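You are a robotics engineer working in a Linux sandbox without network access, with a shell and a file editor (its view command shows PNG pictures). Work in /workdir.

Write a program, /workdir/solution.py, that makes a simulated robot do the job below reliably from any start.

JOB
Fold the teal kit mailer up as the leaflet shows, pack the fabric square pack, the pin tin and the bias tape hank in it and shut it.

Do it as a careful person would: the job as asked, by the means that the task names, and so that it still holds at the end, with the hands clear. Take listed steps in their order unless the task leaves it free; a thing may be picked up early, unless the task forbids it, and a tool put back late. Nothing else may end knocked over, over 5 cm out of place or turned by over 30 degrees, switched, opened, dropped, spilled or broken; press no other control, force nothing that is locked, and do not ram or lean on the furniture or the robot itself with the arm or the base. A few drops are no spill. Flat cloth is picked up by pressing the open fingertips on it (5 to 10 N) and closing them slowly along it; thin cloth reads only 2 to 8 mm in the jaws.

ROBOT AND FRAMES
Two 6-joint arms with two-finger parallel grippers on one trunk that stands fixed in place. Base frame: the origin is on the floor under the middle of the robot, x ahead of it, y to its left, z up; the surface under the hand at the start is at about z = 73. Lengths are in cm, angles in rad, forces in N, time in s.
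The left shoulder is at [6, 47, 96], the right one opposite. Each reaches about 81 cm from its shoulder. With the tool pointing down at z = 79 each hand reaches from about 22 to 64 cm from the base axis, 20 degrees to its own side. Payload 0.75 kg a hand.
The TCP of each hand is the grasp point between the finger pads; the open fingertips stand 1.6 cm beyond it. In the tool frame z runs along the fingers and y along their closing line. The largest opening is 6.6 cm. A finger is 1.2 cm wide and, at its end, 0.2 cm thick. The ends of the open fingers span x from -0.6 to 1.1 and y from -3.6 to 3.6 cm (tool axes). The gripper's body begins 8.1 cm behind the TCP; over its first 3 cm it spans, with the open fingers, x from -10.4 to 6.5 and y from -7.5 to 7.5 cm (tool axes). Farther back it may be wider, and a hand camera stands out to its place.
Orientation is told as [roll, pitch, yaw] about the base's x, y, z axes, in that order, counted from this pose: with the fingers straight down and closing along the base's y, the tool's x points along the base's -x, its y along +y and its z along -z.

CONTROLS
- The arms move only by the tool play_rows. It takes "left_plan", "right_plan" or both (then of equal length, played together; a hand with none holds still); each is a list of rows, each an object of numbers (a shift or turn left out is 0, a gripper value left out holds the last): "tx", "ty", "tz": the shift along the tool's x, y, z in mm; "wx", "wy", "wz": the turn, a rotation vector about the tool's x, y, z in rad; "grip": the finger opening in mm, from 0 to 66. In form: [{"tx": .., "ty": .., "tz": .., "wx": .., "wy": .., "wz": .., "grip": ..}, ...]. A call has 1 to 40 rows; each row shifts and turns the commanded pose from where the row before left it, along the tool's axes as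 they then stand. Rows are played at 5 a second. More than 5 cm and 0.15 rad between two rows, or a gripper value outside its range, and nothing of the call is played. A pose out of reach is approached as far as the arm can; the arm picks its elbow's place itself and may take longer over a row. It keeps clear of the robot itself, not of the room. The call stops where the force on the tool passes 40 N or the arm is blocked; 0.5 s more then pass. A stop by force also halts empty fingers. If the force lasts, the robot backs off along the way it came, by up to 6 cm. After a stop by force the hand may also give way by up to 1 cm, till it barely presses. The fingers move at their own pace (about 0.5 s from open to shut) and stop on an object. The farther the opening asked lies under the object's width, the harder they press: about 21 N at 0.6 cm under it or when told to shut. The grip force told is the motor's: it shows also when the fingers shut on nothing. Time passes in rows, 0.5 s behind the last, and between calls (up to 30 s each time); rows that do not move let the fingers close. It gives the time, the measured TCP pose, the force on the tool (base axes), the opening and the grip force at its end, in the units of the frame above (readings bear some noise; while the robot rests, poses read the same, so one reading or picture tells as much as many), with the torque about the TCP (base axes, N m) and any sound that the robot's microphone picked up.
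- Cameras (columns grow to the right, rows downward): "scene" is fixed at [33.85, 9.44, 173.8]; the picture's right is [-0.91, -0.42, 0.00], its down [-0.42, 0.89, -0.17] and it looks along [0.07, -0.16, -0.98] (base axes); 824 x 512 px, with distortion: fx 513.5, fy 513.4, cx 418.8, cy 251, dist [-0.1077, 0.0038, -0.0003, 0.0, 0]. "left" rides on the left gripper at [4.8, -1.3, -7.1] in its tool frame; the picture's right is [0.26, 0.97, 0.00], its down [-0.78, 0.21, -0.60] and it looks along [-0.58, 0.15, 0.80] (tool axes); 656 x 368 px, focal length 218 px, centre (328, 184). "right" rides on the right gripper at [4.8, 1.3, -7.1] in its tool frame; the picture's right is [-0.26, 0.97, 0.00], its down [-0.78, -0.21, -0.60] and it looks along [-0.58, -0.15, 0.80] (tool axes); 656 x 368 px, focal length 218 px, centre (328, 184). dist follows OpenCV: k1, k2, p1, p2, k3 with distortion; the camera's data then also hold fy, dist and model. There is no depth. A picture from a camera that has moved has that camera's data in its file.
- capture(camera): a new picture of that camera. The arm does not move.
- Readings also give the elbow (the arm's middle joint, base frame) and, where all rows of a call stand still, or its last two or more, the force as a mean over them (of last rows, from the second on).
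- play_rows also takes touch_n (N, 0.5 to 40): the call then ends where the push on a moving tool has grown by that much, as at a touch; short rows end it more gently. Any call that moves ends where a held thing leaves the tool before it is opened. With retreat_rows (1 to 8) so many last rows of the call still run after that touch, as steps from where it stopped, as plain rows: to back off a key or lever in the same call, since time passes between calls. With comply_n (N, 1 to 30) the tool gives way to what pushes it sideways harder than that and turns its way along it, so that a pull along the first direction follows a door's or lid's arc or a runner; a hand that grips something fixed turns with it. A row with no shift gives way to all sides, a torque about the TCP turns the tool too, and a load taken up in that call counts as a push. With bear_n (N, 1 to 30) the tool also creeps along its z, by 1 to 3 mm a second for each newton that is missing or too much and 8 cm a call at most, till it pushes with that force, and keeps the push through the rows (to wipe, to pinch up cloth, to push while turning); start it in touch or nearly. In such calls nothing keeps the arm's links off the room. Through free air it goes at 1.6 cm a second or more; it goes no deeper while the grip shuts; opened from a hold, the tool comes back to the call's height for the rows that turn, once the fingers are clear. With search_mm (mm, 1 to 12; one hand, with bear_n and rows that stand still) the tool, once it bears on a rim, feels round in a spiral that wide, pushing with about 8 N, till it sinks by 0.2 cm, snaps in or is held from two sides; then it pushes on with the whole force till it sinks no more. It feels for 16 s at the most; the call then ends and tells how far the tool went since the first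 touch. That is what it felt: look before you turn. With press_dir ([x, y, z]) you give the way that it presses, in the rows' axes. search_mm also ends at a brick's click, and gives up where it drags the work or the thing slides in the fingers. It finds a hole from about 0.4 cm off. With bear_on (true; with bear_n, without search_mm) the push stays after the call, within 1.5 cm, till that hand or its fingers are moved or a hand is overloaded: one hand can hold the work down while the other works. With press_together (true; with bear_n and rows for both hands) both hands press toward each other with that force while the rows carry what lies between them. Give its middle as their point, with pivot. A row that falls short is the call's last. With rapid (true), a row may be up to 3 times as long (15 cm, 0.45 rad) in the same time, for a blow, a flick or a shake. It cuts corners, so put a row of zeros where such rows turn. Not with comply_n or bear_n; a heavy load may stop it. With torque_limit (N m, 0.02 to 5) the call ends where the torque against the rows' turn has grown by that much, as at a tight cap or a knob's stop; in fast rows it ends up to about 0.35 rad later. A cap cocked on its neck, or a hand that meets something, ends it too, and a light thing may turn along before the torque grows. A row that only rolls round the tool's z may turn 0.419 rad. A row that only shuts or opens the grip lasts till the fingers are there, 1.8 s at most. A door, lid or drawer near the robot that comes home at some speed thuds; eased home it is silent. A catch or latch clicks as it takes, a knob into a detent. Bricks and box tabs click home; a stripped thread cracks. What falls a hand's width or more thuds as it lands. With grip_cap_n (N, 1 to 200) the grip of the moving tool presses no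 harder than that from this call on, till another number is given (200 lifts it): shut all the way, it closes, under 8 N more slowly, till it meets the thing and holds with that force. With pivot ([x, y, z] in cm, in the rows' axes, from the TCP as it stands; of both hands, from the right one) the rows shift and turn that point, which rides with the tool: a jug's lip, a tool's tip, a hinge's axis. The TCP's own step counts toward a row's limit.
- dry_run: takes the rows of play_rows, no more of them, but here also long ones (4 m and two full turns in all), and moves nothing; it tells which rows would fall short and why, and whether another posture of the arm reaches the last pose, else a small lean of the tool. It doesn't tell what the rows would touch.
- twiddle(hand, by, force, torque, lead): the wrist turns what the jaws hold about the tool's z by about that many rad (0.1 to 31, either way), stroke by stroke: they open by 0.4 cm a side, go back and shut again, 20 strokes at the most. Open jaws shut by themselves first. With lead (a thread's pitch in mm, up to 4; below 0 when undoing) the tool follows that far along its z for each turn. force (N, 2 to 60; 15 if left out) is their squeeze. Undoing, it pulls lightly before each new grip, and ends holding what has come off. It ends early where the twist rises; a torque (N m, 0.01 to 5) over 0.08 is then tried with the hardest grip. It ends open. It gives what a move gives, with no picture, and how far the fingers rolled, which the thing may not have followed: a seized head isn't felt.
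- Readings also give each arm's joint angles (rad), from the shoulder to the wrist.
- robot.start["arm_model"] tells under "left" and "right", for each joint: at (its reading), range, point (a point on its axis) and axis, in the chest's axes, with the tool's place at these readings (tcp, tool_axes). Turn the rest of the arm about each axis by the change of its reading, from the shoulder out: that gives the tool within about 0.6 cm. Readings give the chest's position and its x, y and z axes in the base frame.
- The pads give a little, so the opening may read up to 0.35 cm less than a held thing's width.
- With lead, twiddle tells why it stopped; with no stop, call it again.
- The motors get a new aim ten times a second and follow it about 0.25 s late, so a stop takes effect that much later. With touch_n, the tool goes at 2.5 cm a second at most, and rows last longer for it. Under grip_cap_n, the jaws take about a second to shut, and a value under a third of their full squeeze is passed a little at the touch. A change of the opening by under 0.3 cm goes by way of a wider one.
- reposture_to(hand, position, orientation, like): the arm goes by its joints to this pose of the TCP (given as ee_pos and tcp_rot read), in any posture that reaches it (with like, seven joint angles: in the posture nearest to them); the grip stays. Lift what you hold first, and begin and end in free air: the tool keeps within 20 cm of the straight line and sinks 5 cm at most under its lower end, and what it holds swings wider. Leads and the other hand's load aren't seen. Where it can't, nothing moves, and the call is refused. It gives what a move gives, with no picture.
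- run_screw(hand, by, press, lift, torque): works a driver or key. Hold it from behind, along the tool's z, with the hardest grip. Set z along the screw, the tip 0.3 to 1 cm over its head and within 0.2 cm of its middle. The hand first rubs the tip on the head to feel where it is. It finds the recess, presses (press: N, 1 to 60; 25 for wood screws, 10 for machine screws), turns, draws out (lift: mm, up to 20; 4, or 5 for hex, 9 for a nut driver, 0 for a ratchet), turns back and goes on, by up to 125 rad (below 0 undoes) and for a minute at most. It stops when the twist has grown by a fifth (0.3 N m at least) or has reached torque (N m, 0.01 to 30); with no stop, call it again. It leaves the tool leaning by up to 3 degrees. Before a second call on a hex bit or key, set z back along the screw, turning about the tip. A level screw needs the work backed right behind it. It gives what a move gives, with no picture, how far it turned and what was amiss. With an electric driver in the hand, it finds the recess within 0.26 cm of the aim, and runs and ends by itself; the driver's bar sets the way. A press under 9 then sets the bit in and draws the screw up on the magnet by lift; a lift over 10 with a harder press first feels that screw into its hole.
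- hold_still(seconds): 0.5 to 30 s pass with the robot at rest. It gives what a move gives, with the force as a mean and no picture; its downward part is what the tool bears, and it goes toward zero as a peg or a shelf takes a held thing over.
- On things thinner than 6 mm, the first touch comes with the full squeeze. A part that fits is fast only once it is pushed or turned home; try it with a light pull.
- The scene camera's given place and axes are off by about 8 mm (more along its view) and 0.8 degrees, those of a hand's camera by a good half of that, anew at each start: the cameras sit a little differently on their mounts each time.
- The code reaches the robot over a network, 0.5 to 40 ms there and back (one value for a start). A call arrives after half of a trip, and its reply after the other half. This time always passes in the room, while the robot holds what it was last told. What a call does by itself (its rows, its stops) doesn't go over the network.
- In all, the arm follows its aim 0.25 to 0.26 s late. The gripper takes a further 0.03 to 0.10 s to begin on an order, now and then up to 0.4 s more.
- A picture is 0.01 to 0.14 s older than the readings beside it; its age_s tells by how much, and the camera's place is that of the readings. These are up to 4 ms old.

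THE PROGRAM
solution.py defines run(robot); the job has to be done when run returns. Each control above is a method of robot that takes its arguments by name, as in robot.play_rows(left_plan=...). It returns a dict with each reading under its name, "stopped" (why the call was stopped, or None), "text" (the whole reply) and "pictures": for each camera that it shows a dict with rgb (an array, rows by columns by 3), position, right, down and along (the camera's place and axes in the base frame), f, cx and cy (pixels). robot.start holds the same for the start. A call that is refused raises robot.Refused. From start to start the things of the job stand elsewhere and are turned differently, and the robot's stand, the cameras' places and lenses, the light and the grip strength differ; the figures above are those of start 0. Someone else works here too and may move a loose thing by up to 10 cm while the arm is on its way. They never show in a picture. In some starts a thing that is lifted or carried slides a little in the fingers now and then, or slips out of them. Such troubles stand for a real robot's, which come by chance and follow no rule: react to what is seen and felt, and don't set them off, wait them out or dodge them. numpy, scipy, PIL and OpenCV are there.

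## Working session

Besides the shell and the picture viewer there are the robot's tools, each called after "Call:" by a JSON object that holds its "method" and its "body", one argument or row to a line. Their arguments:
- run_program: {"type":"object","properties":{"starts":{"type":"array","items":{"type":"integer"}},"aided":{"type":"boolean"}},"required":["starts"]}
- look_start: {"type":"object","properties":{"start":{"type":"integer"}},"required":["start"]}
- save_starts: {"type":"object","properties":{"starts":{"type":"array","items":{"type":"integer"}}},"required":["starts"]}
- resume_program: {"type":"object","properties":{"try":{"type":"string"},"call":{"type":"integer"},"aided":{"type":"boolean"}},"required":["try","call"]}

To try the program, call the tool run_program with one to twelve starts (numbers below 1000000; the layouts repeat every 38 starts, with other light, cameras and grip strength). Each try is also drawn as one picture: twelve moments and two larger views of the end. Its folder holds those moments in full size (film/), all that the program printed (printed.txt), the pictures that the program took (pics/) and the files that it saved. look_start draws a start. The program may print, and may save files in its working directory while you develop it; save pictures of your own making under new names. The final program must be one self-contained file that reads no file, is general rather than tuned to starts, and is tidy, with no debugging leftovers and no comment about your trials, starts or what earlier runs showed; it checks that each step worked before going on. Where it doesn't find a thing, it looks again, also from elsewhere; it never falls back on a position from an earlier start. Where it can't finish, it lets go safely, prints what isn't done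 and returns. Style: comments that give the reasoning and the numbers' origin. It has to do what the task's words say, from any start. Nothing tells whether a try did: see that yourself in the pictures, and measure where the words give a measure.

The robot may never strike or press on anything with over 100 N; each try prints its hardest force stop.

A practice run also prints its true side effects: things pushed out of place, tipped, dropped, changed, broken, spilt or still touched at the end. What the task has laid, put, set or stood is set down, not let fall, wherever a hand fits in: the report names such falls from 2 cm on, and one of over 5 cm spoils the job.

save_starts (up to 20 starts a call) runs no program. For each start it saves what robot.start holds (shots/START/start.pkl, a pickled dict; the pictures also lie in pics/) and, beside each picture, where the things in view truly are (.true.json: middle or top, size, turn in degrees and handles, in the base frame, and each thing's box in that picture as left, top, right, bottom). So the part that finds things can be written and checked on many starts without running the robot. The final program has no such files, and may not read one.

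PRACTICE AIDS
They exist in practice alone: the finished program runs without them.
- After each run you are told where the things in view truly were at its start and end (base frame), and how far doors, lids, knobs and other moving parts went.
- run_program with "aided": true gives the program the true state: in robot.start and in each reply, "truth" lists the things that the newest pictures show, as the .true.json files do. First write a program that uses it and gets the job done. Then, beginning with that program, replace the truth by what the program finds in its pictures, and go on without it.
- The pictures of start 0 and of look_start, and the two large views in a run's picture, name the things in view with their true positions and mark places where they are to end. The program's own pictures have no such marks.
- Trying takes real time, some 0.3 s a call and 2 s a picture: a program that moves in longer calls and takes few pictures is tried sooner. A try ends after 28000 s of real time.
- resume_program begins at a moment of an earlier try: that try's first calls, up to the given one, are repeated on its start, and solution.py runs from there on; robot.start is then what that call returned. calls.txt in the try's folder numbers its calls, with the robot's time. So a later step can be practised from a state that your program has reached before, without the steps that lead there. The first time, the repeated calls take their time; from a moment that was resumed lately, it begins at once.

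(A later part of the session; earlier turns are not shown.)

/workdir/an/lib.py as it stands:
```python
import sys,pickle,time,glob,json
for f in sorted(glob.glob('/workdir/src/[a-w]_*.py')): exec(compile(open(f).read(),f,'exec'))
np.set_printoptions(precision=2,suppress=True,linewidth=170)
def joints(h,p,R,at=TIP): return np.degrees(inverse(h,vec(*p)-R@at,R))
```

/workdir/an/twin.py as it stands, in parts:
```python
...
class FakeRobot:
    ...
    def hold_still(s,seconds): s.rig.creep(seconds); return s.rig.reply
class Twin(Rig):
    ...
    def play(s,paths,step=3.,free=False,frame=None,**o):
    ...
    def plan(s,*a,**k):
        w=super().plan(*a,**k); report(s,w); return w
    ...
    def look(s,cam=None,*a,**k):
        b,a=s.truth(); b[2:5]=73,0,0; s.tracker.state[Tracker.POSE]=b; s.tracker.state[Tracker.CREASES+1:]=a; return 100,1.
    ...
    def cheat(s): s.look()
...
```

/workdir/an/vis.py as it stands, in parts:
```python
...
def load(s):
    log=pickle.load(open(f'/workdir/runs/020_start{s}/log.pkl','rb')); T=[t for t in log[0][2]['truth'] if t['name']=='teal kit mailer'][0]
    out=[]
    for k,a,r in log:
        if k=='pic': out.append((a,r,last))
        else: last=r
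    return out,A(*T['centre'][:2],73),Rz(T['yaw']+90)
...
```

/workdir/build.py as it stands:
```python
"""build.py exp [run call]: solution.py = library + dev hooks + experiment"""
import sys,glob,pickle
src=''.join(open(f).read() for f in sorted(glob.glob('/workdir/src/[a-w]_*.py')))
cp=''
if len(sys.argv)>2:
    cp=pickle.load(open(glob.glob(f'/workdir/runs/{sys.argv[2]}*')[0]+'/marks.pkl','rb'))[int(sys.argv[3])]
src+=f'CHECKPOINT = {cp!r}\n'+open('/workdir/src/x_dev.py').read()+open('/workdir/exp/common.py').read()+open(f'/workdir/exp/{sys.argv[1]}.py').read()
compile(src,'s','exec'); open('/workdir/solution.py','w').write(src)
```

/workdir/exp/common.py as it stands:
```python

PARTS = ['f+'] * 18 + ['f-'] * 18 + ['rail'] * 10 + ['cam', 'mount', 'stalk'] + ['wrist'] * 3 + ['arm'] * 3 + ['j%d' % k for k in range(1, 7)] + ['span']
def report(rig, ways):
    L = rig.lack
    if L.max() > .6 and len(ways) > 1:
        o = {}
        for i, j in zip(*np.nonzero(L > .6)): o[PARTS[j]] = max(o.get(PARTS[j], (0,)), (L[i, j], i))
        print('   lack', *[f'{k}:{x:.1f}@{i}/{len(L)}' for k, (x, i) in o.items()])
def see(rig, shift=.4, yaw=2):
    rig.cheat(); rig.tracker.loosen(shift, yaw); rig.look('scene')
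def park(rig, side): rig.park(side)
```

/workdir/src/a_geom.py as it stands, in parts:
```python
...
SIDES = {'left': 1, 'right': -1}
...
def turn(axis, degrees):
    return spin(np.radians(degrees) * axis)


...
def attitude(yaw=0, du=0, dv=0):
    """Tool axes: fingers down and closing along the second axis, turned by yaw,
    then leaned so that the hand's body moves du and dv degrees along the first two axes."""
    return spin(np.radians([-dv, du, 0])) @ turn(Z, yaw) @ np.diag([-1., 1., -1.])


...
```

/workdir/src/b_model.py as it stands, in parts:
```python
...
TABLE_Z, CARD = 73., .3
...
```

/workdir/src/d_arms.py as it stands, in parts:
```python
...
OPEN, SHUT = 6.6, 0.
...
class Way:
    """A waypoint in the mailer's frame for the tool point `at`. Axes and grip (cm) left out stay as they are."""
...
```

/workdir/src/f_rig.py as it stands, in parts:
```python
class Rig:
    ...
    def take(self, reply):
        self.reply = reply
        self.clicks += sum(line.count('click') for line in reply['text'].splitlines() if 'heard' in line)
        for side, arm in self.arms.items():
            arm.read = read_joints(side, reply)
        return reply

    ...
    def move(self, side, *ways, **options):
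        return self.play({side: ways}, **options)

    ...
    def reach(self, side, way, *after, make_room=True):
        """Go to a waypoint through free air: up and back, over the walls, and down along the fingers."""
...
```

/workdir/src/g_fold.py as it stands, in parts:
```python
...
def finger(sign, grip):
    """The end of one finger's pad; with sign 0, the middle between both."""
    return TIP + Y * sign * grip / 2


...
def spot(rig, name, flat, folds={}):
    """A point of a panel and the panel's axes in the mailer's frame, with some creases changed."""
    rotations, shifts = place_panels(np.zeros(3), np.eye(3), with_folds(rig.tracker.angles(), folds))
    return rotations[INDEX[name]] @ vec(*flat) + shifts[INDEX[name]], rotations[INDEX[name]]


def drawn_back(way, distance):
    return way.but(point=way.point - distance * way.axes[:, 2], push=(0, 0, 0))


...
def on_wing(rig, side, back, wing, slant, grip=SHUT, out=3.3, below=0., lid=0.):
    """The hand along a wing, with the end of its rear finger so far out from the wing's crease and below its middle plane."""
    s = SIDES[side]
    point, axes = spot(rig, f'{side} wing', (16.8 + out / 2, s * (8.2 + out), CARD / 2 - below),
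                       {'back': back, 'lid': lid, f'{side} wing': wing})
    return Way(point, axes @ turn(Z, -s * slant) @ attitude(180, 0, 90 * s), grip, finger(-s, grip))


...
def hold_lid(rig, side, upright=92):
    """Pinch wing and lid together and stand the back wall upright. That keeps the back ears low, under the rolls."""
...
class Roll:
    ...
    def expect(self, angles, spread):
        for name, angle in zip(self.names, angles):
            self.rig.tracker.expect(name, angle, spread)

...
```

```bash
cd /workdir; cat exp/e26.py; echo ------; cat exp/e29.py; echo ------; ls runs/073_start12 runs/073_start12/pics | head -40; ls an dev tmp; tail -30 runs/073_start12/calls.txt; cat an/tw.py
```

```text
def lifts(rig, name, *a, goal=26, **k):
    for n in range(3):
        if rig.tracker.angle(name) > goal: break
        lift(rig, 'right', name, *a, **k); see(rig); rig.cheat()
def steps(rig, side, ways, n):
    for k in range(0, len(ways), n): rig.move(side, *ways[k:k + n], step=1.2)
def say(rig, name):
    v = rig.verbose; rig.verbose = True; see(rig); rig.cheat(); rig.verbose = v; rig.mark(name)
def experiment(rig):
    R, L = 'right', 'left'; rig.cheat(); rig.verbose = False
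    lifts(rig, 'right inner', 0, attitude(), 5.97)
    hold_down(rig, -2, 6, 4.); swing_lid(rig, 78, 5)
    park(rig, R); carry(rig, L, vec(36.5, -15, 0), 14); let_go(rig, L); say(rig, 'dragged')
    hold_down(rig, 0, 15.3, WIDE); swing_lid(rig, 146, 20); say(rig, 'back')
    bend(rig, R, *front_wall_ways(rig), 20); let_go(rig, L); park(rig, L); say(rig, 'front')
    hold_wall(rig, R); say(rig, 'held')
    for wall in ('back', 'front'): bend(rig, L, *ear_ways(rig, L, wall), 8); say(rig, wall)
    let_go(rig, R, 4, 6); hold_wall(rig, L)
    for wall in ('back', 'front'): bend(rig, R, *ear_ways(rig, R, wall), 8)
    say(rig, 'ears'); rig.verbose = True; rig.chunk = 4
    roll = Roll(rig, R); out, back = roll.raise_ways(); rig.plan(R, out, rig.spheres(L)); bend(rig, R, out, back, 8); say(rig, 'raised')
    ways = roll.roll_ways(); rig.plan(R, ways, rig.spheres(L)); rig.reach(R, drawn_back(ways[0], 3)); steps(rig, R, ways, 1)
    rig.look(R); rig.move(R, *[ways[-1].but(grip=SHUT)] * 4); rig.look(R)
------
def steps(rig, side, ways, n):
    for k in range(0, len(ways), n): rig.move(side, *ways[k:k + n], step=1.2)
def lid_way(rig, side, back, lid=0, press=10): return on_wing(rig, side, back, 0, 22, out=-1, lid=lid).but(push=-press * Z)
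def do_roll(rig, side):
    roll, H = Roll(rig, side), OTHER[side]
    out, back = roll.crease_ways(); rig.plan(side, out, rig.spheres(H)); rig.reach(side, out[0]); rig.look(side); out, back = roll.crease_ways(); steps(rig, side, out[1:-3], 2)
    rig.move(H, lid_way(rig, H, 92))
    steps(rig, side, out[-3:], 1); rig.take(rig.robot.hold_still(seconds=8)); rig.move(side, *back, step=1.2, free=True); roll.expect((50, 54, 40), 4); rig.look(side)
    rig.move(H, lid_way(rig, H, 93, -14, 14), step=1); see(rig); rig.cheat()
    ways = roll.close_ways(); rig.plan(side, ways, rig.spheres(H)); rig.reach(side, drawn_back(ways[0], 4.5)); steps(rig, side, ways[:5], 2)
    rig.move(H, lid_way(rig, H, 100, -17), step=.3); steps(rig, side, ways[5:], 2)
    clicks = rig.clicks; rig.move(side, *[roll.squeezed()] * 4)
    miss = (rig.where(side)[0] - roll.squeezed().point) * Y
    for lean in (-5, -8, -11, -14):
        w = roll.squeezed(lean); rig.move(side, w.but(point=w.point + miss, push=-18 * Z))
        if rig.clicks > clicks: break
    roll.expect((90, 80, 100), 1)
    w = roll.squeezed(lean); w = w.but(point=w.point + miss, grip=4); rig.move(side, w, w, w.but(axes=roll.axes(-2)), step=1)
def experiment(rig):
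    R, L = 'right', 'left'; rig.cheat(); rig.chunk = 4; roll = Roll(rig, R); roll.expect((90, 80, 100), 1)
    out, back = Roll(rig, L).raise_ways(); rig.plan(L, out, rig.spheres(R)); bend(rig, L, out, back, 5); Roll(rig, L).expect((46, 0, 21), 4); rig.look(L); see(rig); rig.cheat()
    do_roll(rig, L); p = rig.where(L, meant=True)[0]; rig.move(L, Way(p + vec(-1, .5, 7)), free=True); let_go(rig, R, 4, 6); park(rig, L); park(rig, R); see(rig)
------
runs/073_start12:
calls.txt
film
film.png
marks.pkl
pics
printed.txt
solution.py
views.pkl

runs/073_start12/pics:
275_scene.json
275_scene.png
283_left.json
283_left.png
284_scene.json
284_scene.png
286_left.json
286_left.png
295_left.json
295_left.png
297_scene.json
297_scene.png
313_scene.json
313_scene.png
an:
cal.pkl
cal.py
carve.py
fr.py
fr2.py
fr3.py
half.json
kin.py
lay.py
lib.py
occ.npy
q.py
stiff.py
stiff2.py
t1.py
tips.py
tips2.py
top.py
tw.py
twin.py
vis.py

dev:
e1.py
lib0.py

tmp:
a.png
b.png
last.sh
ls.py
m0.png
m18.png
m27.png
m36.png
m9.png
mont.py
mosaic.png
o.4.txt
o.55.txt
o.9.txt
rect.py
top.py
top0.png
top1.png
zoom.py
227 721.8 s capture
228 725.1 s play_rows
229 725.1 s capture
230 727.1 s play_rows
231 728.6 s play_rows
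232 729.3 s play_rows
233 730.1 s play_rows
234 731.1 s play_rows
235 732.0 s play_rows
236 740.5 s hold_still
237 742.9 s play_rows
238 742.9 s capture
239 744.1 s play_rows
240 744.1 s capture
241 745.9 s play_rows
242 747.8 s play_rows
243 749.7 s play_rows
244 751.2 s play_rows
245 752.4 s play_rows
246 753.5 s play_rows
247 754.8 s play_rows
248 756.3 s play_rows
249 757.0 s play_rows
250 757.8 s play_rows
251 759.9 s play_rows
252 761.0 s play_rows
253 764.0 s play_rows
254 771.0 s play_rows
255 775.9 s play_rows
256 775.9 s capture
import sys
exec(open('twin.py').read())
exec(open('../exp/common.py').read()); exec(open(f'../exp/{sys.argv[1]}.py').read())
if len(sys.argv)>4: PAR.update(eval(sys.argv[4]))
t0=time.time(); rig=Twin(eval(sys.argv[2]) if len(sys.argv)>2 else (33,-14,0),eval(sys.argv[3]) if len(sys.argv)>3 else {})
try: experiment(rig)
finally: rig.snap(); rig.save(); print('%.0f s'%(time.time()-t0))
```

View /workdir/start0/pics/000_scene.png

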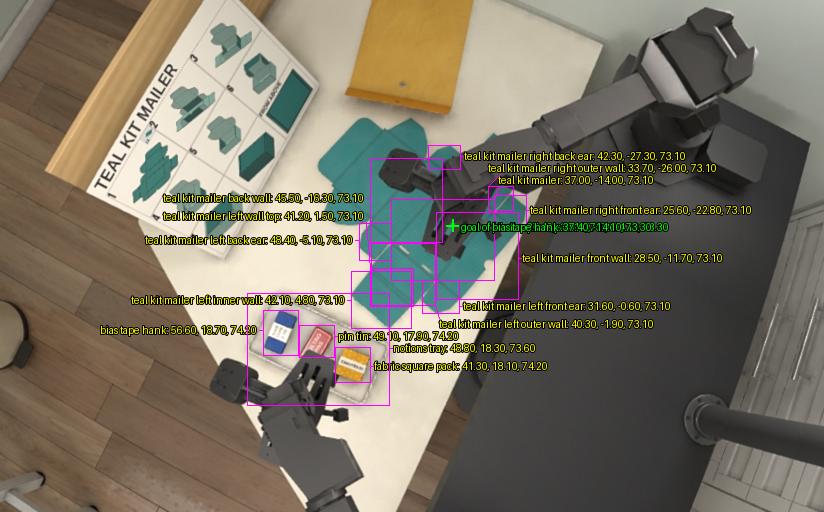

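```bash
cd /workdir; cat tmp/zoom.py; ls runs/073_start12/film; cat an/twin.py; ls runs | tail -5; ls tmp/*.png
```

```text
import sys,glob,os
from PIL import Image, ImageDraw
# zoom.py x0 y0 x1 y1 scale cols [filter]
x0,y0,x1,y1,s,c=map(int,sys.argv[1:7]); d=sorted(glob.glob('/workdir/runs/*'))[-1]
fl=sorted(f for f in glob.glob(d+'/pics/*'+(sys.argv[7] if len(sys.argv)>7 else '')+'*.png') if not os.path.basename(f).startswith('000'))
w,h=(x1-x0)*s,(y1-y0)*s; W=Image.new('RGB',(w*c,h*((len(fl)+c-1)//c)))
for j,f in enumerate(fl):
    im=Image.open(f).convert('RGB').crop((x0,y0,x1,y1)).resize((w,h),Image.BICUBIC).point(lambda v:255*(v/255)**.6); ImageDraw.Draw(im).text((3,3),os.path.basename(f),fill=(255,0,0)); W.paste(im,(w*(j%c),h*(j//c)))
W.save('/workdir/tmp/a.png')
00_667s.png
01_667s.png
02_699s.png
03_699s.png
04_722s.png
05_722s.png
06_744s.png
07_744s.png
08_776s.png
09_776s.png
10_776s.png
11_776s.png
"""rough physics twin: floating compliant hands + creased card. Units: m inside, cm outside."""
from lib import *
import mujoco, itertools
from scipy.spatial import ConvexHull
def boxv(x,y,z): return np.array(list(itertools.product(x,y,z)),float)
def finger_hull(s): return np.array([(x,s*y,z) for z,xs,t in ((1.48,(-.1,.9),.18),(-5,(-2.4,3.),2.8),(-7.3,(-2.2,2.6),2.9)) for x in xs for y in (0,t)])
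def hand_parts(s): return {'rail':boxv((-2.7,3.1),(-7.5,7.5),(-10.5,-7.3)),'cam':boxv((3,6.3),(-s*.2,-s*2.3),(-9.4,-7.1)),'mount':boxv((-11,-6),(-2.6,2.6),(-14,-9.6)),'stalk':boxv((-6,-2),(-1.7,1.7),(-13.7,-11)),'motor':boxv((-3,3),(-3,3),(-23,-10.5))}
def fmt(v): return ' '.join(f'{k:.5f}' for k in np.ravel(v))
PAR=dict(m=.7,k=13,mu_pad=.65,mu_table=.27,mu_card=.35,rho=.05,ear=1.2)
def solid(p):
    c=p.corners.copy(); kids=[q for q in PANELS if q.parent==p.name]
    for i,v in enumerate(p.corners):
        if p.on_crease(v): c[i]+=p.outward*.05
        for q in kids:
            if abs((v-q.hinge)@q.outward)<.01: c[i]-=q.outward*.05
    if 'ear' in p.name: c=np.vstack([c,[(np.sign(c[0,0])*11.65,np.sign(c[0,1])*12,CARD/2)]])
    return np.vstack([c+Z*.14,c-Z*.14])
def build(pose):
    A_=[];G={}
    def mesh(n,v,extra): A_.append(f'<mesh name="{n}" vertex="{fmt(v/100)}"/>'); G[n]=v; return f'<geom name="{n}" type="mesh" mesh="{n}" {extra}/>'
    def body(p,org):
        n=p.name; o=p.hinge if p.parent else vec(0,0,0); area=ConvexHull(p.corners[:,:2]).volume
        s=f'<body name="{n}" pos="{fmt((o-org)/100)}">' if p.parent else f'<body name="{n}" pos="{fmt(vec(pose[0],pose[1],73)/100)}" euler="0 0 {pose[2]}"><freejoint/>'
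        if p.parent:
            on=[c@p.axis for c in p.corners if p.on_crease(c)]; k=PAR['k']/100
            s+=f'<joint name="{n}" axis="{fmt(p.axis)}" range="-30 185" stiffness="{k}" damping="{k*.01}" armature="{2e-5}" solreflimit=".004 1" solimplimit=".99 .999 .001"/>'
        s+=mesh(n,solid(p)-o,f'mass="{area*PAR["rho"]/1000+.001}" friction="{PAR["mu_card"]}"')
        return s+''.join(body(q,o) for q in PANELS if q.parent==n)+'</body>'
    W=body(PANELS[0],vec(0,0,0))
    for h,s in SIDES.items():
        W+=f'<body name="{h}" pos="0 {s} 2" gravcomp="1"><freejoint name="{h}"/><inertial pos="0 0 0" mass="1" diaginertia=".01 .01 .01"/>'
        for n,v in hand_parts(s).items(): W+=mesh(h+':'+n,v,'friction=".5" priority="2"')
        for f in (1,-1): W+=f'<body gravcomp="1"><inertial pos="0 0 0" mass=".1" diaginertia="1e-4 1e-4 1e-4"/><joint name="{h}{f}" type="slide" axis="0 {f} 0" range="0 .034" damping="100"/>'+mesh(f'{h}:finger{f}',finger_hull(f),f'friction="{PAR["mu_pad"]}" priority="2"')+'</body>'
        W+='</body>'
    ex=''.join(f'<exclude body1="{h} outer" body2="{h} inner"/>' for h in SIDES)
    xml=f'''<mujoco><option timestep=".001" cone="elliptic" impratio="10" integrator="implicitfast" noslip_iterations="2"/><default><geom solref=".003 1" solimp=".98 .999 .0005"/></default><asset>{''.join(A_)}</asset><worldbody>
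    <geom name="table" type="plane" size="2 2 .1" pos="0 0 .7301" friction="{PAR['mu_table']}" priority="1"/>{mesh('plate',boxv((0,18),(-60,60),(79,83)),'').replace('type="mesh" mesh="plate"','type="box" size=".09 .6 .02" pos=".09 0 .81"')}{W}</worldbody><contact>{ex}</contact>
    <equality>{''.join(f'<joint joint1="{h}1" joint2="{h}-1" solref=".003 1" solimp=".99 .999 .001"/>' for h in SIDES)}</equality></mujoco>'''
    return mujoco.MjModel.from_xml_string(xml),G
def abbr(n): return ''.join(w[0] for w in n.split()).upper()
class FakeRobot:
    def __init__(s,rig): s.rig=rig
    def hold_still(s,seconds): s.rig.creep(seconds); return s.rig.reply
class Twin(Rig):
    verbose=True
    def __init__(s,pose,angles={}):
        s.m,s.G=build(pose); s.d=mujoco.MjData(s.m); s.tracker=Tracker(); s.blocks=[PLATE]; s.robot=FakeRobot(s); s.shots=[]; s.n=0; s.last={}; s.worst={}; s.latched=set(); s.clicks=0; s.cap=dict(left=21,right=21)
        s.J=[s.m.joint(p.name).qposadr[0] for p in PANELS[1:]]; s.reply={'text':'','stopped':None}
        for h,k in SIDES.items():
            q=inverse(h,vec(30,35*k,96),attitude()); s.reply[h+'_joint angles']=np.insert(q*([-1,1,1,-1,1,-1] if k>0 else 1),2,0)
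        s.arms={h:Arm(h,s.reply,s.tracker) for h in SIDES}; s.tgt={h:(*a.pose(),OPEN,np.zeros(3)) for h,a in s.arms.items()}
        for h,a in s.arms.items():
            p,R=a.pose(); s.d.joint(h).qpos[:]=[*p/100,*Rotation.from_matrix(R).as_quat(scalar_first=True)]
            for f in (1,-1): s.d.joint(f'{h}{f}').qpos[0]=.033
        for n,a in angles.items(): s.m.qpos_spring[s.J[INDEX[n]-1]]=s.d.qpos[s.J[INDEX[n]-1]]=np.radians(a)
        s.peak=np.array([angles.get(p.name,0)/.6+16.5 for p in PANELS[1:]]); s.JI=[s.m.joint(p.name).id for p in PANELS[1:]]; s.M=PAR['m']/100*np.array([np.ptp([c@p.axis for c in p.corners if p.on_crease(c)]) for p in PANELS[1:]])
        s.M=s.M*[PAR.get('ear',1) if 'ear' in p.name else 1.15 if 'top' in p.name else .9 if 'inner' in p.name else 1 for p in PANELS[1:]]; [s.latch(h) for h in SIDES if angles.get(h+' inner',0)>95]; s.touch=set(); s.step(s.tgt,.3); s.look('scene')
    def creep(s,sec):
        s.step(s.tgt,.5); q=s.d.qpos[s.J]; el=q-s.m.qpos_spring[s.J]; s.m.qpos_spring[s.J]+=np.where(el>.3,el*.16*(1-np.exp(-sec/6)),0)
    def latch(s,side):
        s.latched.add(side)
        for n,a in (('outer',90),('top',80),('inner',100)):
            j=s.m.joint(f'{side} {n}'); j.range[:]=np.radians([a-.5,a+.5])
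    def step(s,new,T):
        n=int(T/.002); old=s.tgt; m,d=s.m,s.d; tw={h:rotvec_of(old[h][1].T@new[h][1]) for h in SIDES}
        for i in range(1,n+1):
            a=i/n
            for h in SIDES:
                b=d.body(h); R=b.xmat.reshape(3,3); j=d.joint(h); p=old[h][0]+a*(new[h][0]-old[h][0]); Rt=old[h][1]@spin(a*tw[h]); E=Rt@R.T
                push=old[h][3]+a*(new[h][3]-old[h][3]); F=1000*(p/100-j.qpos[:3])-70*j.qvel[:3]+push
                b.xfrc_applied[:]=[*F,*(20*vec(E[2,1]-E[1,2],E[0,2]-E[2,0],E[1,0]-E[0,1])-1.2*R@j.qvel[3:]+np.cross(R@TIP/100,push))]
                for f in (1,-1): k=d.joint(f'{h}{f}'); k.qfrc_applied[0]=np.clip(7000*(new[h][2]/200-k.qpos[0]-.003*(new[h][2]<.01)),-s.cap[h],21)*(.35 if abs(k.qvel[0])>.07 else 1)
            mujoco.mj_step(m,d,2)
            if i%5==0:
                s.peak=np.maximum(s.peak,np.degrees(d.qpos[s.J])); rest=.6*(s.peak-16.5); m.qpos_spring[s.J]=np.radians(rest); m.jnt_stiffness[s.JI]=s.M*np.interp(s.peak,(16.5,40),(1,.78))/np.radians(s.peak-rest)
        for c in d.contact:
            n1,n2=sorted((m.geom(c.geom1).name,m.geom(c.geom2).name),key=lambda x:':' not in x)
            if ':' in n1 and not(n1[:5]==n2[:5] and ':' in n2): s.touch.add(f"{n1[0]}.{n1.split(':')[1].replace('finger','f').rstrip('-1')}>{abbr(n2) if n2 in INDEX else n2}")
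            elif 'plate' in (n1,n2): s.touch.add('CARD>plate')
        s.tgt=new
    def play(s,paths,step=3.,free=False,frame=None,**o):
        frame=frame or s.tracker.frame(); st={h:s.arms[h].expand(w,frame,step) for h,w in paths.items()}; s.touch=set(); W={}; s.cap.update({h:min(21,o['grip_cap_n']) for h in paths} if 'grip_cap_n' in o else {})
        for k in range(max(map(len,st.values()))):
            new=dict(s.tgt)
            for h,t in st.items():
                new[h]=t[min(k,len(t)-1)]; a=s.arms[h]; a.row(*new[h]); q=a.goal; p,R=new[h][:2]
                pts=np.vstack([*hand_parts(SIDES[h]).values(),[TIP]])@R.T+p; pl=np.hypot(np.maximum(pts[:,0]-18,0),np.maximum(pts[:,2]-83,0)).min()
                w=W.setdefault(h,[9,99,99]); mg=np.minimum(q-JOINT_LOW,JOINT_HIGH-q)
                if mg.min()<w[0]: w[0]=mg.min(); s.worst[h]=mg.argmin()
                w[1]=min(w[1],np.degrees(q[4])); w[2]=min(w[2],pl)
            s.step(new,.15)
        s.step(s.tgt,.15); s.n+=1; note=''
        for h in SIDES:
            o,t,i=(s.truth()[1][INDEX[f'{h} {n}']-1] for n in ('outer','top','inner'))
            if h not in s.latched and o>87 and t>78 and t+i>177: s.latch(h); s.clicks+=2; note+=' CLICK'
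        for h,a in s.arms.items():
            b=s.d.body(h); a.read=inverse(h,b.xpos*100,b.xmat.reshape(3,3),a.goal); s.reply[h+'_grip_width']=s.d.joint(h+'1').qpos[0]*200; s.reply[h+'_ft_force']=-b.xfrc_applied[:3]
        for h,w in W.items():
            if w[0]<.03: note+=f' {h[0]}:LIMIT j{s.worst[h]} {np.degrees(w[0]):.0f}'
            if w[1]<12: note+=f' {h[0]}:PITCH {w[1]:.0f}'
            if w[2]<2.5: note+=f' {h[0]}:PLATE {w[2]:.1f}'
        if s.verbose or note:
            f=lambda v,n=1:','.join(f'{k:.{n}f}' for k in v)
            print(s.n,*[f"{h[0]} {f(s.where(h,w[-1].at)[0])} F {f(s.tracker.frame()[1].T@s.reply[h+'_ft_force'],0)}" for h,w in paths.items()],s.tr(),*sorted(s.touch),note)
        return True
    def plan(s,*a,**k):
        w=super().plan(*a,**k); report(s,w); return w
    def truth(s):
        b=s.d.body('base'); return np.r_[b.xpos*100,Rotation.from_matrix(b.xmat.reshape(3,3)).as_euler('xyz',degrees=True)],np.degrees(s.d.qpos[s.J])
    def tr(s):
        b,a=s.truth(); o=''
        for p,x in zip(PANELS[1:],a):
            if abs(x-s.last.get(p.name,0))>2.5: o+=f'{abbr(p.name)}={x:.0f} '; s.last[p.name]=x
        if np.abs((b-s.last.get(0,0))*[1,1,1,.15,.15,.15]).max()>.2: o+=f'|{b[0]:.1f} {b[1]:.1f} {b[2]-73:.1f} y{b[5]:.0f} t{np.hypot(b[3],b[4]):.0f}| '; s.last[0]=b
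        return o
    def look(s,cam=None,*a,**k):
        b,a=s.truth(); b[2:5]=73,0,0; s.tracker.state[Tracker.POSE]=b; s.tracker.state[Tracker.CREASES+1:]=a; return 100,1.
    def mark(s,name=''):
        if name: print('==',name)
    def cheat(s): s.look()
    def snap(s,views=((-35,25),(-100,15)),sc=9):
        ims=[]; c=s.truth()[0][:3]+vec(0,0,7)
        for az,el in views:
            e=vec(cosd(az)*cosd(el),sind(az)*cosd(el),sind(el)); r=unit(np.cross(Z,e)); up=np.cross(e,r); H,Wd=300,400; im=np.full((H,Wd,3),235,np.uint8); zb=np.full((H,Wd),-1e9); yy,xx=np.indices((H,Wd))
            for n,v in s.G.items():
                if n=='plate': continue
                b=s.d.body(s.m.geom(n).bodyid[0]); P=v@b.xmat.reshape(3,3).T+b.xpos*100-c; Q=np.stack([Wd/2+P@r*sc,H/2-P@up*sc,P@e*sc],1); hull=ConvexHull(Q)
                col=vec(170,170,40) if n in INDEX else vec(90,90,200) if n[0]=='r' else vec(200,120,90)
                for t,eq in zip(hull.simplices,hull.equations):
                    if eq[2]<.01: continue
                    mk=np.zeros((H,Wd),np.uint8); cv2.fillConvexPoly(mk,Q[t,:2].round().astype(np.int32),1); i=np.nonzero(mk); z=np.clip(-(eq[0]*xx[i]+eq[1]*yy[i]+eq[3])/eq[2],Q[t,2].min(),Q[t,2].max()); ok=z>zb[i]; i=(i[0][ok],i[1][ok]); zb[i]=z[ok]; im[i]=col*(.6+.4*(eq[:3]@vec(.45,-.7,.55)))
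            cv2.putText(im,str(s.n),(3,14),0,.5,(0,0,0)); ims.append(im)
        s.shots+=ims
    def save(s,cols=4):
        L=s.shots+[s.shots[0]*0]*(-len(s.shots)%cols); cv2.imwrite('/workdir/tmp/a.png',np.vstack([np.hstack(L[i:i+cols]) for i in range(0,len(L),cols)]))
CHECKPOINT=True
def truth_angle(rig,name): return rig.truth()[1][INDEX[name]-1]
069_start12
070_start12
071_start12
072_start12
073_start12
tmp/a.png
tmp/b.png
tmp/m0.png
tmp/m18.png
tmp/m27.png
tmp/m36.png
tmp/m9.png
tmp/mosaic.png
tmp/top0.png
tmp/top1.png
```

View /workdir/runs/073_start12/film.png

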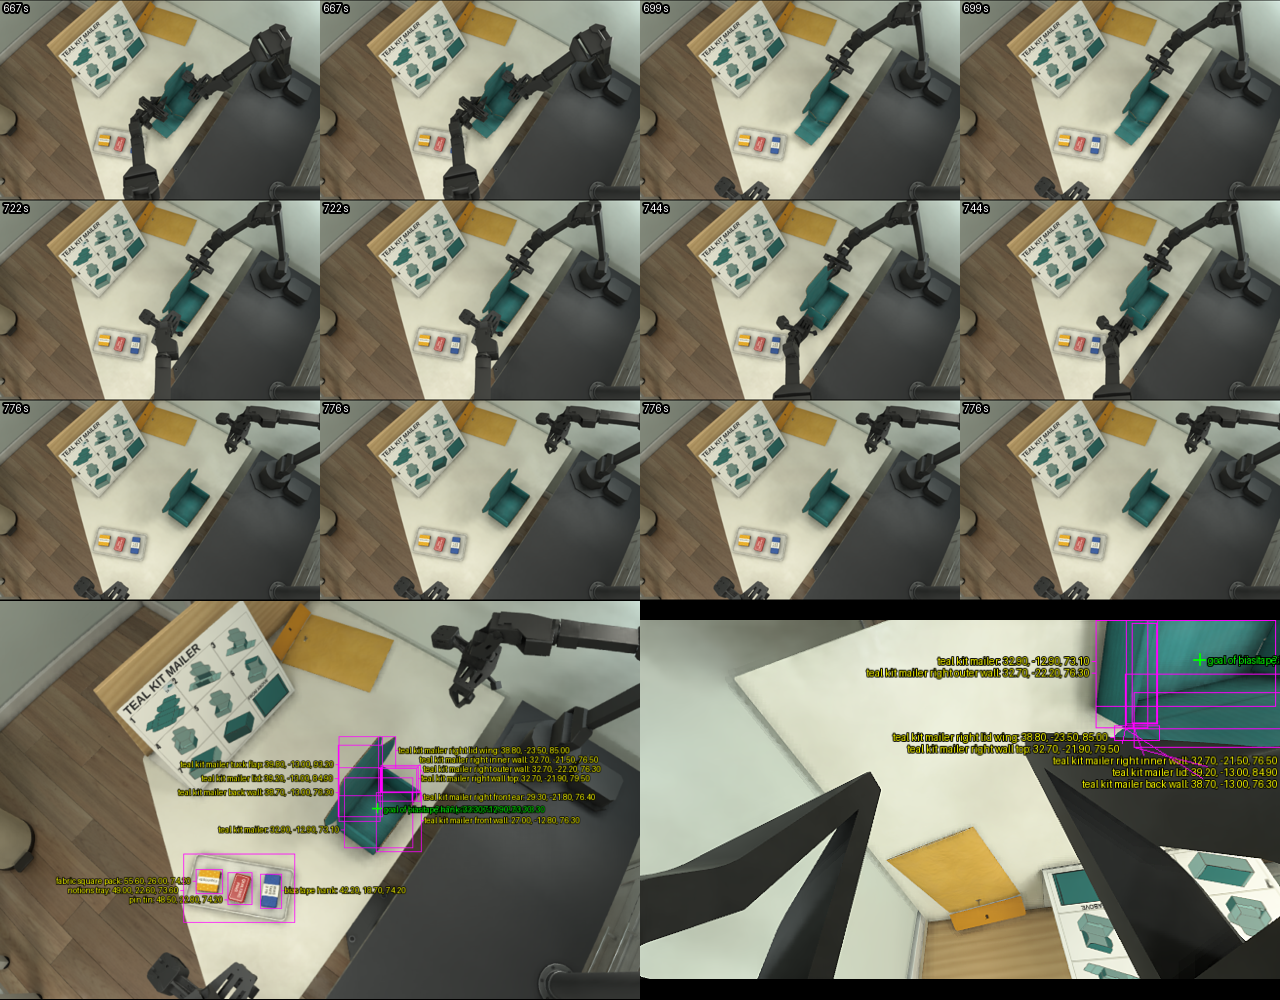

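```bash
cd /workdir; grep -l "kit box" -r runs --include=*.txt | head; python - <<'E'
import pickle,glob
v=pickle.load(open('runs/073_start12/views.pkl','rb'))
for t in v[-1][3]['truth']: print(t)
E
cat > exp/e30.py <<'E'
def steps(rig, side, ways, n):
    for k in range(0, len(ways), n): rig.move(side, *ways[k:k + n], step=1.2)
def at_wing(rig, side, out, h, grip):
    s = SIDES[side]
    point, axes = spot(rig, 'lid', (18.3, s * (8.2 + out), CARD / 2 + h))
    return Way(point, axes @ turn(Z, -s * 22) @ attitude(180, 0, 90 * s), grip, finger(s, grip))
def fold_wing(rig, side):
    ways = [at_wing(rig, side, *r) for r in ((8, -1.5, 3.8), (4.2, -1, 3.8), (3.9, 1.5, 3.8), (2.3, 2.9, 3.8), (0, 3.2, 3.8), (-3, 3.2, 3.8), (-3.3, 2.2, 2.6), (-3.5, 1.2, 1.5), (-3.5, .6, 0), (-3.5, .6, 0))]
    rig.reach(side, ways[0]); steps(rig, side, ways[1:], 1)
def experiment(rig):
    R, L = 'right', 'left'; rig.cheat()
    hold_lid(rig, L, 90)
    fold_wing(rig, R); rig.look(R)
    rig.take(rig.robot.hold_still(seconds=15))
    rig.move(R, at_wing(rig, R, -3, 3.2, 3.8), at_wing(rig, R, 0, 3.2, 3.8), at_wing(rig, R, 5, 3.2, 3.8), step=1.2); see(rig)
    rig.take(rig.robot.hold_still(seconds=20)); see(rig)
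E
python build.py e30 073 256
```

```text
{'name': 'teal kit mailer', 'centre': [32.9, -12.9, 73.1], 'size': [18.6, 11.3, 0.3], 'yaw': -91.0, 'tilt': 0, 'foot_top_z': [73.0, 73.3]}
{'name': 'fabric square pack', 'centre': [55.6, 26.0, 74.2], 'size': [5.1, 5.1, 1.7], 'yaw': 121.0, 'tilt': 0, 'foot_top_z': [73.4, 75.1]}
{'name': 'teal kit mailer inside', 'top': [33.3, -12.9, 73.3], 'size': [14.2, 8.6], 'yaw': -91.0}
{'name': 'pin tin', 'centre': [48.5, 22.8, 74.2], 'size': [6.6, 4.0, 1.6], 'yaw': 112.0, 'tilt': 0, 'foot_top_z': [73.4, 75.0]}
{'name': 'bias tape hank', 'centre': [42.2, 18.7, 74.2], 'size': [7.8, 3.8, 1.6], 'yaw': 120.0, 'tilt': 0, 'foot_top_z': [73.4, 75.0]}
{'name': 'teal kit mailer right lid wing', 'centre': [38.8, -23.5, 85.0], 'handles': [[38.5, -25.8, 86.1]], 'moves': 'turns', 'axis': [-0.07, 0.0, -1.0], 'pivot': [39.0, -21.2, 84.8], 'now': 6.4, 'shut_open': [90.0, 0.0]}
{'name': 'teal kit mailer right wall top', 'centre': [32.7, -21.9, 79.5], 'moves': 'turns', 'axis': [-1.0, 0.02, 0.0], 'pivot': [32.7, -22.3, 79.5], 'now': 80.1, 'shut_open': [90.0, 0.0]}
{'name': 'teal kit mailer right outer wall', 'centre': [32.7, -22.2, 76.3], 'moves': 'turns', 'axis': [-1.0, 0.02, 0.0], 'pivot': [32.7, -22.2, 73.1], 'now': 89.6, 'shut_open': [90.0, 0.0]}
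{'name': 'teal kit mailer right front ear', 'centre': [29.3, -21.8, 76.4], 'handles': [[31.3, -21.9, 76.2]], 'moves': 'turns', 'axis': [-0.09, 0.0, 1.0], 'pivot': [26.8, -21.7, 76.4], 'now': 89.5, 'shut_open': [90.0, 0.0]}
{'name': 'teal kit mailer right inner wall', 'centre': [32.7, -21.5, 76.5], 'handles': [[32.7, -21.5, 74.1]], 'moves': 'turns', 'axis': [-1.0, 0.02, 0.0], 'pivot': [32.7, -21.6, 79.6], 'now': 99.1, 'shut_open': [90.0, 0.0]}
{'name': 'teal kit mailer right back ear', 'centre': [36.0, -22.0, 76.3], 'handles': [[34.1, -21.9, 76.0]], 'moves': 'turns', 'axis': [-0.04, 0.0, -1.0], 'pivot': [38.5, -22.0, 76.4], 'now': 89.5, 'shut_open': [90.0, 0.0]}
{'name': 'teal kit mailer tuck flap', 'centre': [39.8, -13.0, 93.2], 'handles': [[39.9, -13.0, 95.2]], 'moves': 'turns', 'axis': [-0.02, -1.0, 0.0], 'pivot': [39.6, -13.0, 90.4], 'now': 0.2, 'shut_open': [90.0, 0.0]}
{'name': 'teal kit mailer lid', 'centre': [39.2, -13.0, 84.9], 'moves': 'turns', 'axis': [-0.02, -1.0, 0.0], 'pivot': [38.9, -13.0, 79.4], 'now': -1.5, 'shut_open': [90.0, 0.0]}
{'name': 'teal kit mailer front wall', 'centre': [27.0, -12.8, 76.3], 'moves': 'turns', 'axis': [0.02, 1.0, 0.0], 'pivot': [27.3, -12.8, 73.1], 'now': 84.6, 'shut_open': [90.0, 0.0]}
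{'name': 'notions tray', 'centre': [49.0, 22.6, 73.6], 'size': [12.5, 25.0, 1.2], 'yaw': 117.0, 'tilt': 0, 'foot_top_z': [73.0, 74.2]}
{'name': 'teal kit mailer back wall', 'centre': [38.7, -13.0, 76.3], 'moves': 'turns', 'axis': [-0.02, -1.0, 0.0], 'pivot': [38.6, -13.0, 73.1], 'now': 87.5, 'shut_open': [90.0, 0.0]}
```

Call:
{"method": "resume_program", "body": {
  "try": "073_start12",
  "call": 256,
  "aided": true
}}

```text
start 12: the program ran to its end; ended at 841 s after 19 calls; force stops 0; side effects: kit box lid is still touched; kit box right dust is still touched; picture: runs/074_start12/film.png
truly, at the start (base frame, cm): teal kit mailer middle [38.2, -12.3, 73.1], turned -102.0 degrees; fabric square pack middle [55.6, 26.0, 74.2], turned 121.0 degrees; teal kit mailer inside top [38.6, -12.4, 73.3], turned -102.0 degrees; pin tin middle [48.5, 22.8, 74.2], turned 112.0 degrees; bias tape hank middle [42.2, 18.7, 74.2], turned 120.0 degrees; teal kit mailer front wall middle [29.6, -10.5, 73.1], turned to 0.0 degrees (shut 90.0, open 0.0); notions tray middle [49.0, 22.6, 73.6], turned 117.0 degrees; teal kit mailer left front ear middle [32.1, 0.7, 73.1], turned to -0.0 degrees (shut 90.0, open 0.0); teal kit mailer left outer wall middle [40.8, -0.1, 73.1], turned to -0.0 degrees (shut 90.0, open 0.0); teal kit mailer right front ear middle [27.3, -21.7, 73.1], turned to -0.0 degrees (shut 90.0, open 0.0); teal kit mailer left inner wall middle [42.3, 6.6, 73.1], turned to 0.0 degrees (shut 90.0, open 0.0); teal kit mailer back wall middle [46.8, -14.2, 73.1], turned to -0.0 degrees (shut 90.0, open 0.0); teal kit mailer right outer wall middle [35.5, -24.6, 73.1], turned to -0.0 degrees (shut 90.0, open 0.0); teal kit mailer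 left wall top middle [41.6, 3.3, 73.1], turned to 0.0 degrees (shut 90.0, open 0.0); teal kit mailer left back ear middle [49.1, -2.9, 73.1], turned to 0.0 degrees (shut 90.0, open 0.0); teal kit mailer right wall top middle [34.8, -28.0, 73.1], turned to 0.0 degrees (shut 90.0, open 0.0)
truly, at the end (base frame, cm): teal kit mailer middle [32.4, -12.5, 73.2], turned -94.0 degrees; fabric square pack middle [55.6, 26.0, 74.2], turned 121.0 degrees; teal kit mailer inside top [32.8, -12.5, 73.3], turned -94.0 degrees; pin tin middle [48.5, 22.8, 74.2], turned 112.0 degrees; bias tape hank middle [42.2, 18.7, 74.2], turned 120.0 degrees; teal kit mailer left lid wing middle [39.1, -2.4, 85.0], turned to 1.4 degrees (shut 90.0, open 0.0); teal kit mailer right lid wing middle [37.1, -23.3, 85.0], turned to 14.5 degrees (shut 90.0, open 0.0); teal kit mailer left wall top middle [33.0, -3.5, 79.5], turned to 79.8 degrees (shut 90.0, open 0.0); teal kit mailer lid middle [38.4, -12.9, 84.9], turned to 1.9 degrees (shut 90.0, open 0.0); teal kit mailer left inner wall middle [33.0, -3.8, 76.5], turned to 99.5 degrees (shut 90.0, open 0.0); teal kit mailer left outer wall middle [33.1, -3.1, 76.3], turned to 89.6 degrees (shut 90.0, open 0.0); teal kit mailer back wall middle [38.2, -12.9, 76.3], turned to 87.5 degrees (shut 90.0, open 0.0); teal kit mailer right wall top middle [31.8, -21.5, 79.5], turned to 80.1 degrees (shut 90.0, open 0.0); teal kit mailer right back ear middle [35.1, -21.7, 76.3], turned to 89.5 degrees (shut 90.0, open 0.0); teal kit mailer tuck flap middle [38.5, -12.9, 93.2], turned to 0.2 degrees (shut 90.0, open 0.0); teal kit mailer right outer wall middle [31.8, -21.8, 76.3], turned to 89.6 degrees (shut 90.0, open 0.0)
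truly, parts that move: teal kit mailer front wall turns from 90 (shut) to 0 (open) degrees: 0 at the start, 0 to 84.6 on the way, 84.6 at the end; teal kit mailer left front ear turns from 90 (shut) to 0 (open) degrees: -0 at the start, -0 to 90.2 on the way, 89.5 at the end; teal kit mailer left outer wall turns from 90 (shut) to 0 (open) degrees: -0 at the start, -0 to 90.4 on the way, 89.6 at the end; teal kit mailer right front ear turns from 90 (shut) to 0 (open) degrees: -0 at the start, -0 to 89.5 on the way, 89.5 at the end; teal kit mailer left inner wall turns from 90 (shut) to 0 (open) degrees: 0 at the start, 0 to 110 on the way, 99.5 at the end; teal kit mailer back wall turns from 90 (shut) to 0 (open) degrees: -0 at the start, -0 to 89.2 on the way, 87.5 at the end; teal kit mailer right outer wall turns from 90 (shut) to 0 (open) degrees: -0 at the start, -0 to 89.6 on the way, 89.6 at the end; teal kit mailer left wall top turns from 90 (shut) to 0 (open) degrees: 0 at the start, -3.5 to 92.3 on the way, 79.8 at the end
257 l 8.6,16.3,15.2 e 0.1,0.1,-0.1 F -7,6,4 g4.94 |32.9 -12.9 0.0 y-1 t0| LT=80 LO=90 LI=100 B=88 RW=6 F=85 RT=80 
258 l 5.8,7.3,10.8 e 0.1,0.1,-0.0 F 9,-7,-6 g0.18 |33.2 -12.7 0.1 y-1 t0| RI=99 
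259 l 5.7,7.4,10.5 e 0.1,0.2,-0.3 F -4,4,13 g0.18 L=2 
260 r 8.2,-16.2,12.7 e -0.0,0.0,0.1 F 1,-1,3 g3.79 H -3,3,14 RO=90 
261 r 7.8,-12.4,12.5 e 0.1,-0.0,-0.2 F 7,0,-7 g3.79 H -3,3,14 
262 r 5.5,-12.2,12.8 e 0.3,-0.1,-0.1 F 8,-1,-6 g3.79 H -3,3,14 RW=13 
263 r 4.3,-11.0,12.9 e 0.4,-0.5,-0.1 F 8,-1,-6 g3.80 H -3,3,14 |33.0 -12.6 0.1 y-2 t0| RW=30 
264 r 4.4,-9.1,13.1 e 0.9,-0.9,0.0 F 0,-6,-4 g3.76 H -1,3,14 |32.6 -12.3 0.1 y-5 t0| 
265 r 4.6,-5.9,12.9 e 1.1,-0.7,-0.1 F -5,-6,3 g3.76 H -1,4,15 |31.9 -11.6 0.1 y-10 t0| LW=3 RW=19 
266 r 5.2,-5.2,12.8 e 0.7,-0.3,-0.1 F -6,-5,4 g2.56 H -3,3,14 
267 r 5.9,-4.8,12.7 e 0.4,-0.1,-0.2 F -8,-4,3 g1.53 H -1,3,14 |32.2 -11.9 0.1 y-7 t0| RW=14 
268 r 6.6,-4.8,12.6 e 0.5,-0.1,-0.2 F 9,1,-6 g0.00 H -3,4,14 |32.6 -12.2 0.1 y-4 t0| RW=16 
269 r 6.6,-4.8,12.6 e 0.5,-0.1,-0.2 F 8,1,-7 g0.00 H -3,3,14 
270 look r 29 0.66 [ 33.1 -12.8  -0.7] F=85 B=86 L=-2 LFE=82 LBE=83 LO=90 LT=80 LI=100 RFE=89 RBE=89 RO=90 RT=80 RI=100 RW=7 / |32.6 -12.2 0.1 y-4 t0| RW=16 L=2 LT=80 LI=100 LO=90 RT=80 B=88 RI=99 RO=90 
272 r 3.8,-13.2,13.1 e 0.2,0.0,0.0 F 8,1,-6 g3.81 H -1,2,13 |32.3 -12.4 0.1 y-5 t0| RW=13 
273 look s 215 0.79 [ 32.7 -12.5  -4.3] F=86 B=86 L=5 LFE=82 LBE=83 LO=90 LT=80 LI=100 RFE=89 RBE=89 RO=90 RT=79 RI=100 RW=16 / |32.3 -12.4 0.1 y-5 t0| RW=13 LT=80 L=2 LI=100 LO=90 B=88 RT=80 RI=99 RFE=90 
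275 look s 218 0.80 [ 32.6 -12.4  -3.5] F=86 B=87 L=5 LFE=83 LBE=83 LO=90 LT=80 LI=100 RFE=89 RBE=89 RO=90 RT=79 RI=100 RW=17 / |32.4 -12.5 0.1 y-4 t0| RW=14 LT=80 L=2 LI=100 LO=90 B=88 RT=80 RI=99 RFE=90
```

```bash
cd /workdir; cat > exp/e30.py <<'E'
def both(rig, make, rows, n=1, **k):
    for i in range(0, len(rows), n): rig.play({h: [make(h, *r) for r in rows[i:i + n]] for h in SIDES}, step=1.2, **k)
def at_wing(rig, side, out, h, grip):
    s = SIDES[side]
    point, axes = spot(rig, 'lid', (18.3, s * (8.2 + out), CARD / 2 + h))
    return Way(point, axes @ turn(Z, -s * 22) @ attitude(180, 0, 90 * s), grip, finger(s, grip))
def experiment(rig):
    R, L = 'right', 'left'; rig.cheat(); T = rig.tracker; T.expect('back', 87.5, 1); T.expect('lid', -1.5, 1)
    pin = lambda h, w, grip=SHUT, out=2.5, below=0: on_wing(rig, h, 87.5, w, 40, grip, out, below, lid=-1.5)
    for h in SIDES:
        rig.plan(h, [pin(h, w) for w in (0, 30, 60, 82)]); rig.reach(h, pin(h, 0, 4, 8, 2), make_room=False)
    both(rig, pin, [(0, 4, 2.5, 2), (0, 2, 2.5, 1), (0,), (0,)], 4)
    both(rig, pin, [(w,) for w in (15, 30, 45, 60, 72, 82)], 2)
    rig.take(rig.robot.hold_still(seconds=10))
    both(rig, pin, [(65,), (48,), (48, 3, 2.5, 1.5), (48, 3, 2.5, 1.5)], 4)
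    rig.play({h: [drawn_back(pin(h, 48, 3, 2.5, 1.5), 6)] for h in SIDES}, free=True); see(rig); rig.cheat()
    f = partial(at_wing, rig)
    both(rig, f, [(8, 3.2, 3.8)])
    both(rig, f, [(3, 3.2, 3.8), (1.5, 3.2, 3.8), (0, 3.2, 3.8), (-1.5, 3.2, 3.8), (-3, 3.2, 3.8), (-3.3, 2.2, 2.6), (-3.5, 1.2, 1.5), (-3.5, .6, 0), (-3.5, .6, 0)])
    rig.take(rig.robot.hold_still(seconds=15))
    both(rig, f, [(-3, 3.2, 3.8), (0, 3.2, 3.8), (5, 3.2, 3.8)], 3); see(rig)
    rig.take(rig.robot.hold_still(seconds=20)); see(rig)
E
cd an; python tw.py e30 "(33,-13,0)" "{'front':85,'back':88,'right outer':89,'right top':79,'right inner':100,'left outer':89,'left top':79,'left inner':100,'right front ear':89,'right back ear':89,'left front ear':89,'left back ear':89}"; cd ..;python build.py e30 073 256
```

```text
1 l 8.5,16.2,15.2 F -0,-0,-0 F=86 B=88 LFE=90 LBE=90 LO=89 LT=79 LI=100 RFE=90 RBE=90 RO=89 RT=79 RI=100 |33.1 -13.0 -0.0 y-0 t0|  
2 r 8.5,-16.2,15.2 F -0,0,-0  
3 l 6.3,10.7,12.5 F -0,-0,-0 r 6.3,-10.7,12.5 F -0,-0,-0 |32.9 -13.1 -0.0 y-0 t0|  l.f>LW r.f>RW 
4 l 5.1,10.4,12.6 F -0,0,-0 r 5.1,-10.4,12.6 F -0,-0,-0 LW=30 RW=29  l.f>LW r.f>RW  l:LIMIT j4 -5 l:PITCH 6
5 l 4.2,9.5,12.7 F -0,-0,-0 r 4.2,-9.5,12.7 F 0,0,-0 LW=61 RW=59  l.f>LW r.f>RW  l:LIMIT j5 -98 l:PITCH 2 r:LIMIT j3 -38
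6 l 3.9,8.5,12.7 F -0,0,-0 r 3.9,-8.6,12.7 F 0,-0,-0 LW=83 RW=81 |32.9 -12.9 0.0 y-1 t0|  l.f>LW r.f>RW  l:LIMIT j5 -103 r:LIMIT j3 -99
7 l 5.5,11.0,12.6 F 0,-0,0 r 5.5,-11.0,12.6 F 0,0,0 LW=40 RW=39  l.f>LW r.f>RW  l:LIMIT j5 -102 r:LIMIT j3 -89
8 l 2.4,14.0,16.6 F -0,0,0 r 2.4,-14.0,16.6 F -0,-0,0   l:LIMIT j5 -90 r:LIMIT j4 -0 r:PITCH 11
9 l 2.6,16.2,12.8 F 0,0,-0 r 2.6,-16.2,12.8 F 0,-0,-0   l:LIMIT j5 -229 l:PITCH 6
10 l 2.6,11.2,12.8 F 0,-0,-0 r 2.6,-11.2,12.8 F 0,0,-0  r.f>RW  l:LIMIT j5 -232
11 l 2.6,9.7,12.8 F -0,-0,0 r 2.6,-9.7,12.8 F -0,0,-0   l:LIMIT j5 -233
12 l 2.6,8.2,12.8 F -0,-0,0 r 2.6,-8.2,12.8 F -0,0,-0   l:LIMIT j5 -235
13 l 2.6,6.7,12.8 F 0,-0,-0 r 2.6,-6.7,12.8 F -0,0,-0  r.f>RW  l:LIMIT j5 -237
14 l 2.6,5.2,12.8 F 0,-0,-0 r 2.6,-5.2,12.8 F -0,0,0   l:LIMIT j5 -239
15 l 3.6,5.0,12.8 F -0,0,0 r 3.6,-5.0,12.8 F -0,-0,0 LW=26 RW=26  l.f>L l.f>LW r.f>L r.f>RW  l:LIMIT j5 -240
16 l 4.6,4.9,12.8 F -0,2,0 r 4.6,-4.9,12.8 F -0,-2,0 LW=13 RW=14  l.f>L l.f>LW l.rail>LW r.f>L r.f>RW r.rail>RW  l:LIMIT j5 -241
17 l 5.2,5.0,12.9 F 0,3,1 r 5.2,-4.9,12.9 F 0,-2,1 B=92 LW=0 RW=0 |32.6 -13.0 -0.0 y-1 t0|  l.f>L l.f>LW r.f>L r.f>RW  l:LIMIT j5 -241
18 l 5.2,5.0,12.9 F 0,3,1 r 5.2,-4.9,12.9 F 0,-2,1  l.f>L l.f>LW r.f>L r.f>RW r.rail>RW  l:LIMIT j5 -241
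19 l 2.6,13.2,12.8 F 0,0,-0 r 2.6,-13.2,12.8 F 0,-0,0 LW=40 RW=39 |33.6 -13.0 -0.0 y-1 t0|  l.f>LW r.f>L r.f>RW  l:LIMIT j5 -239
18 s
```

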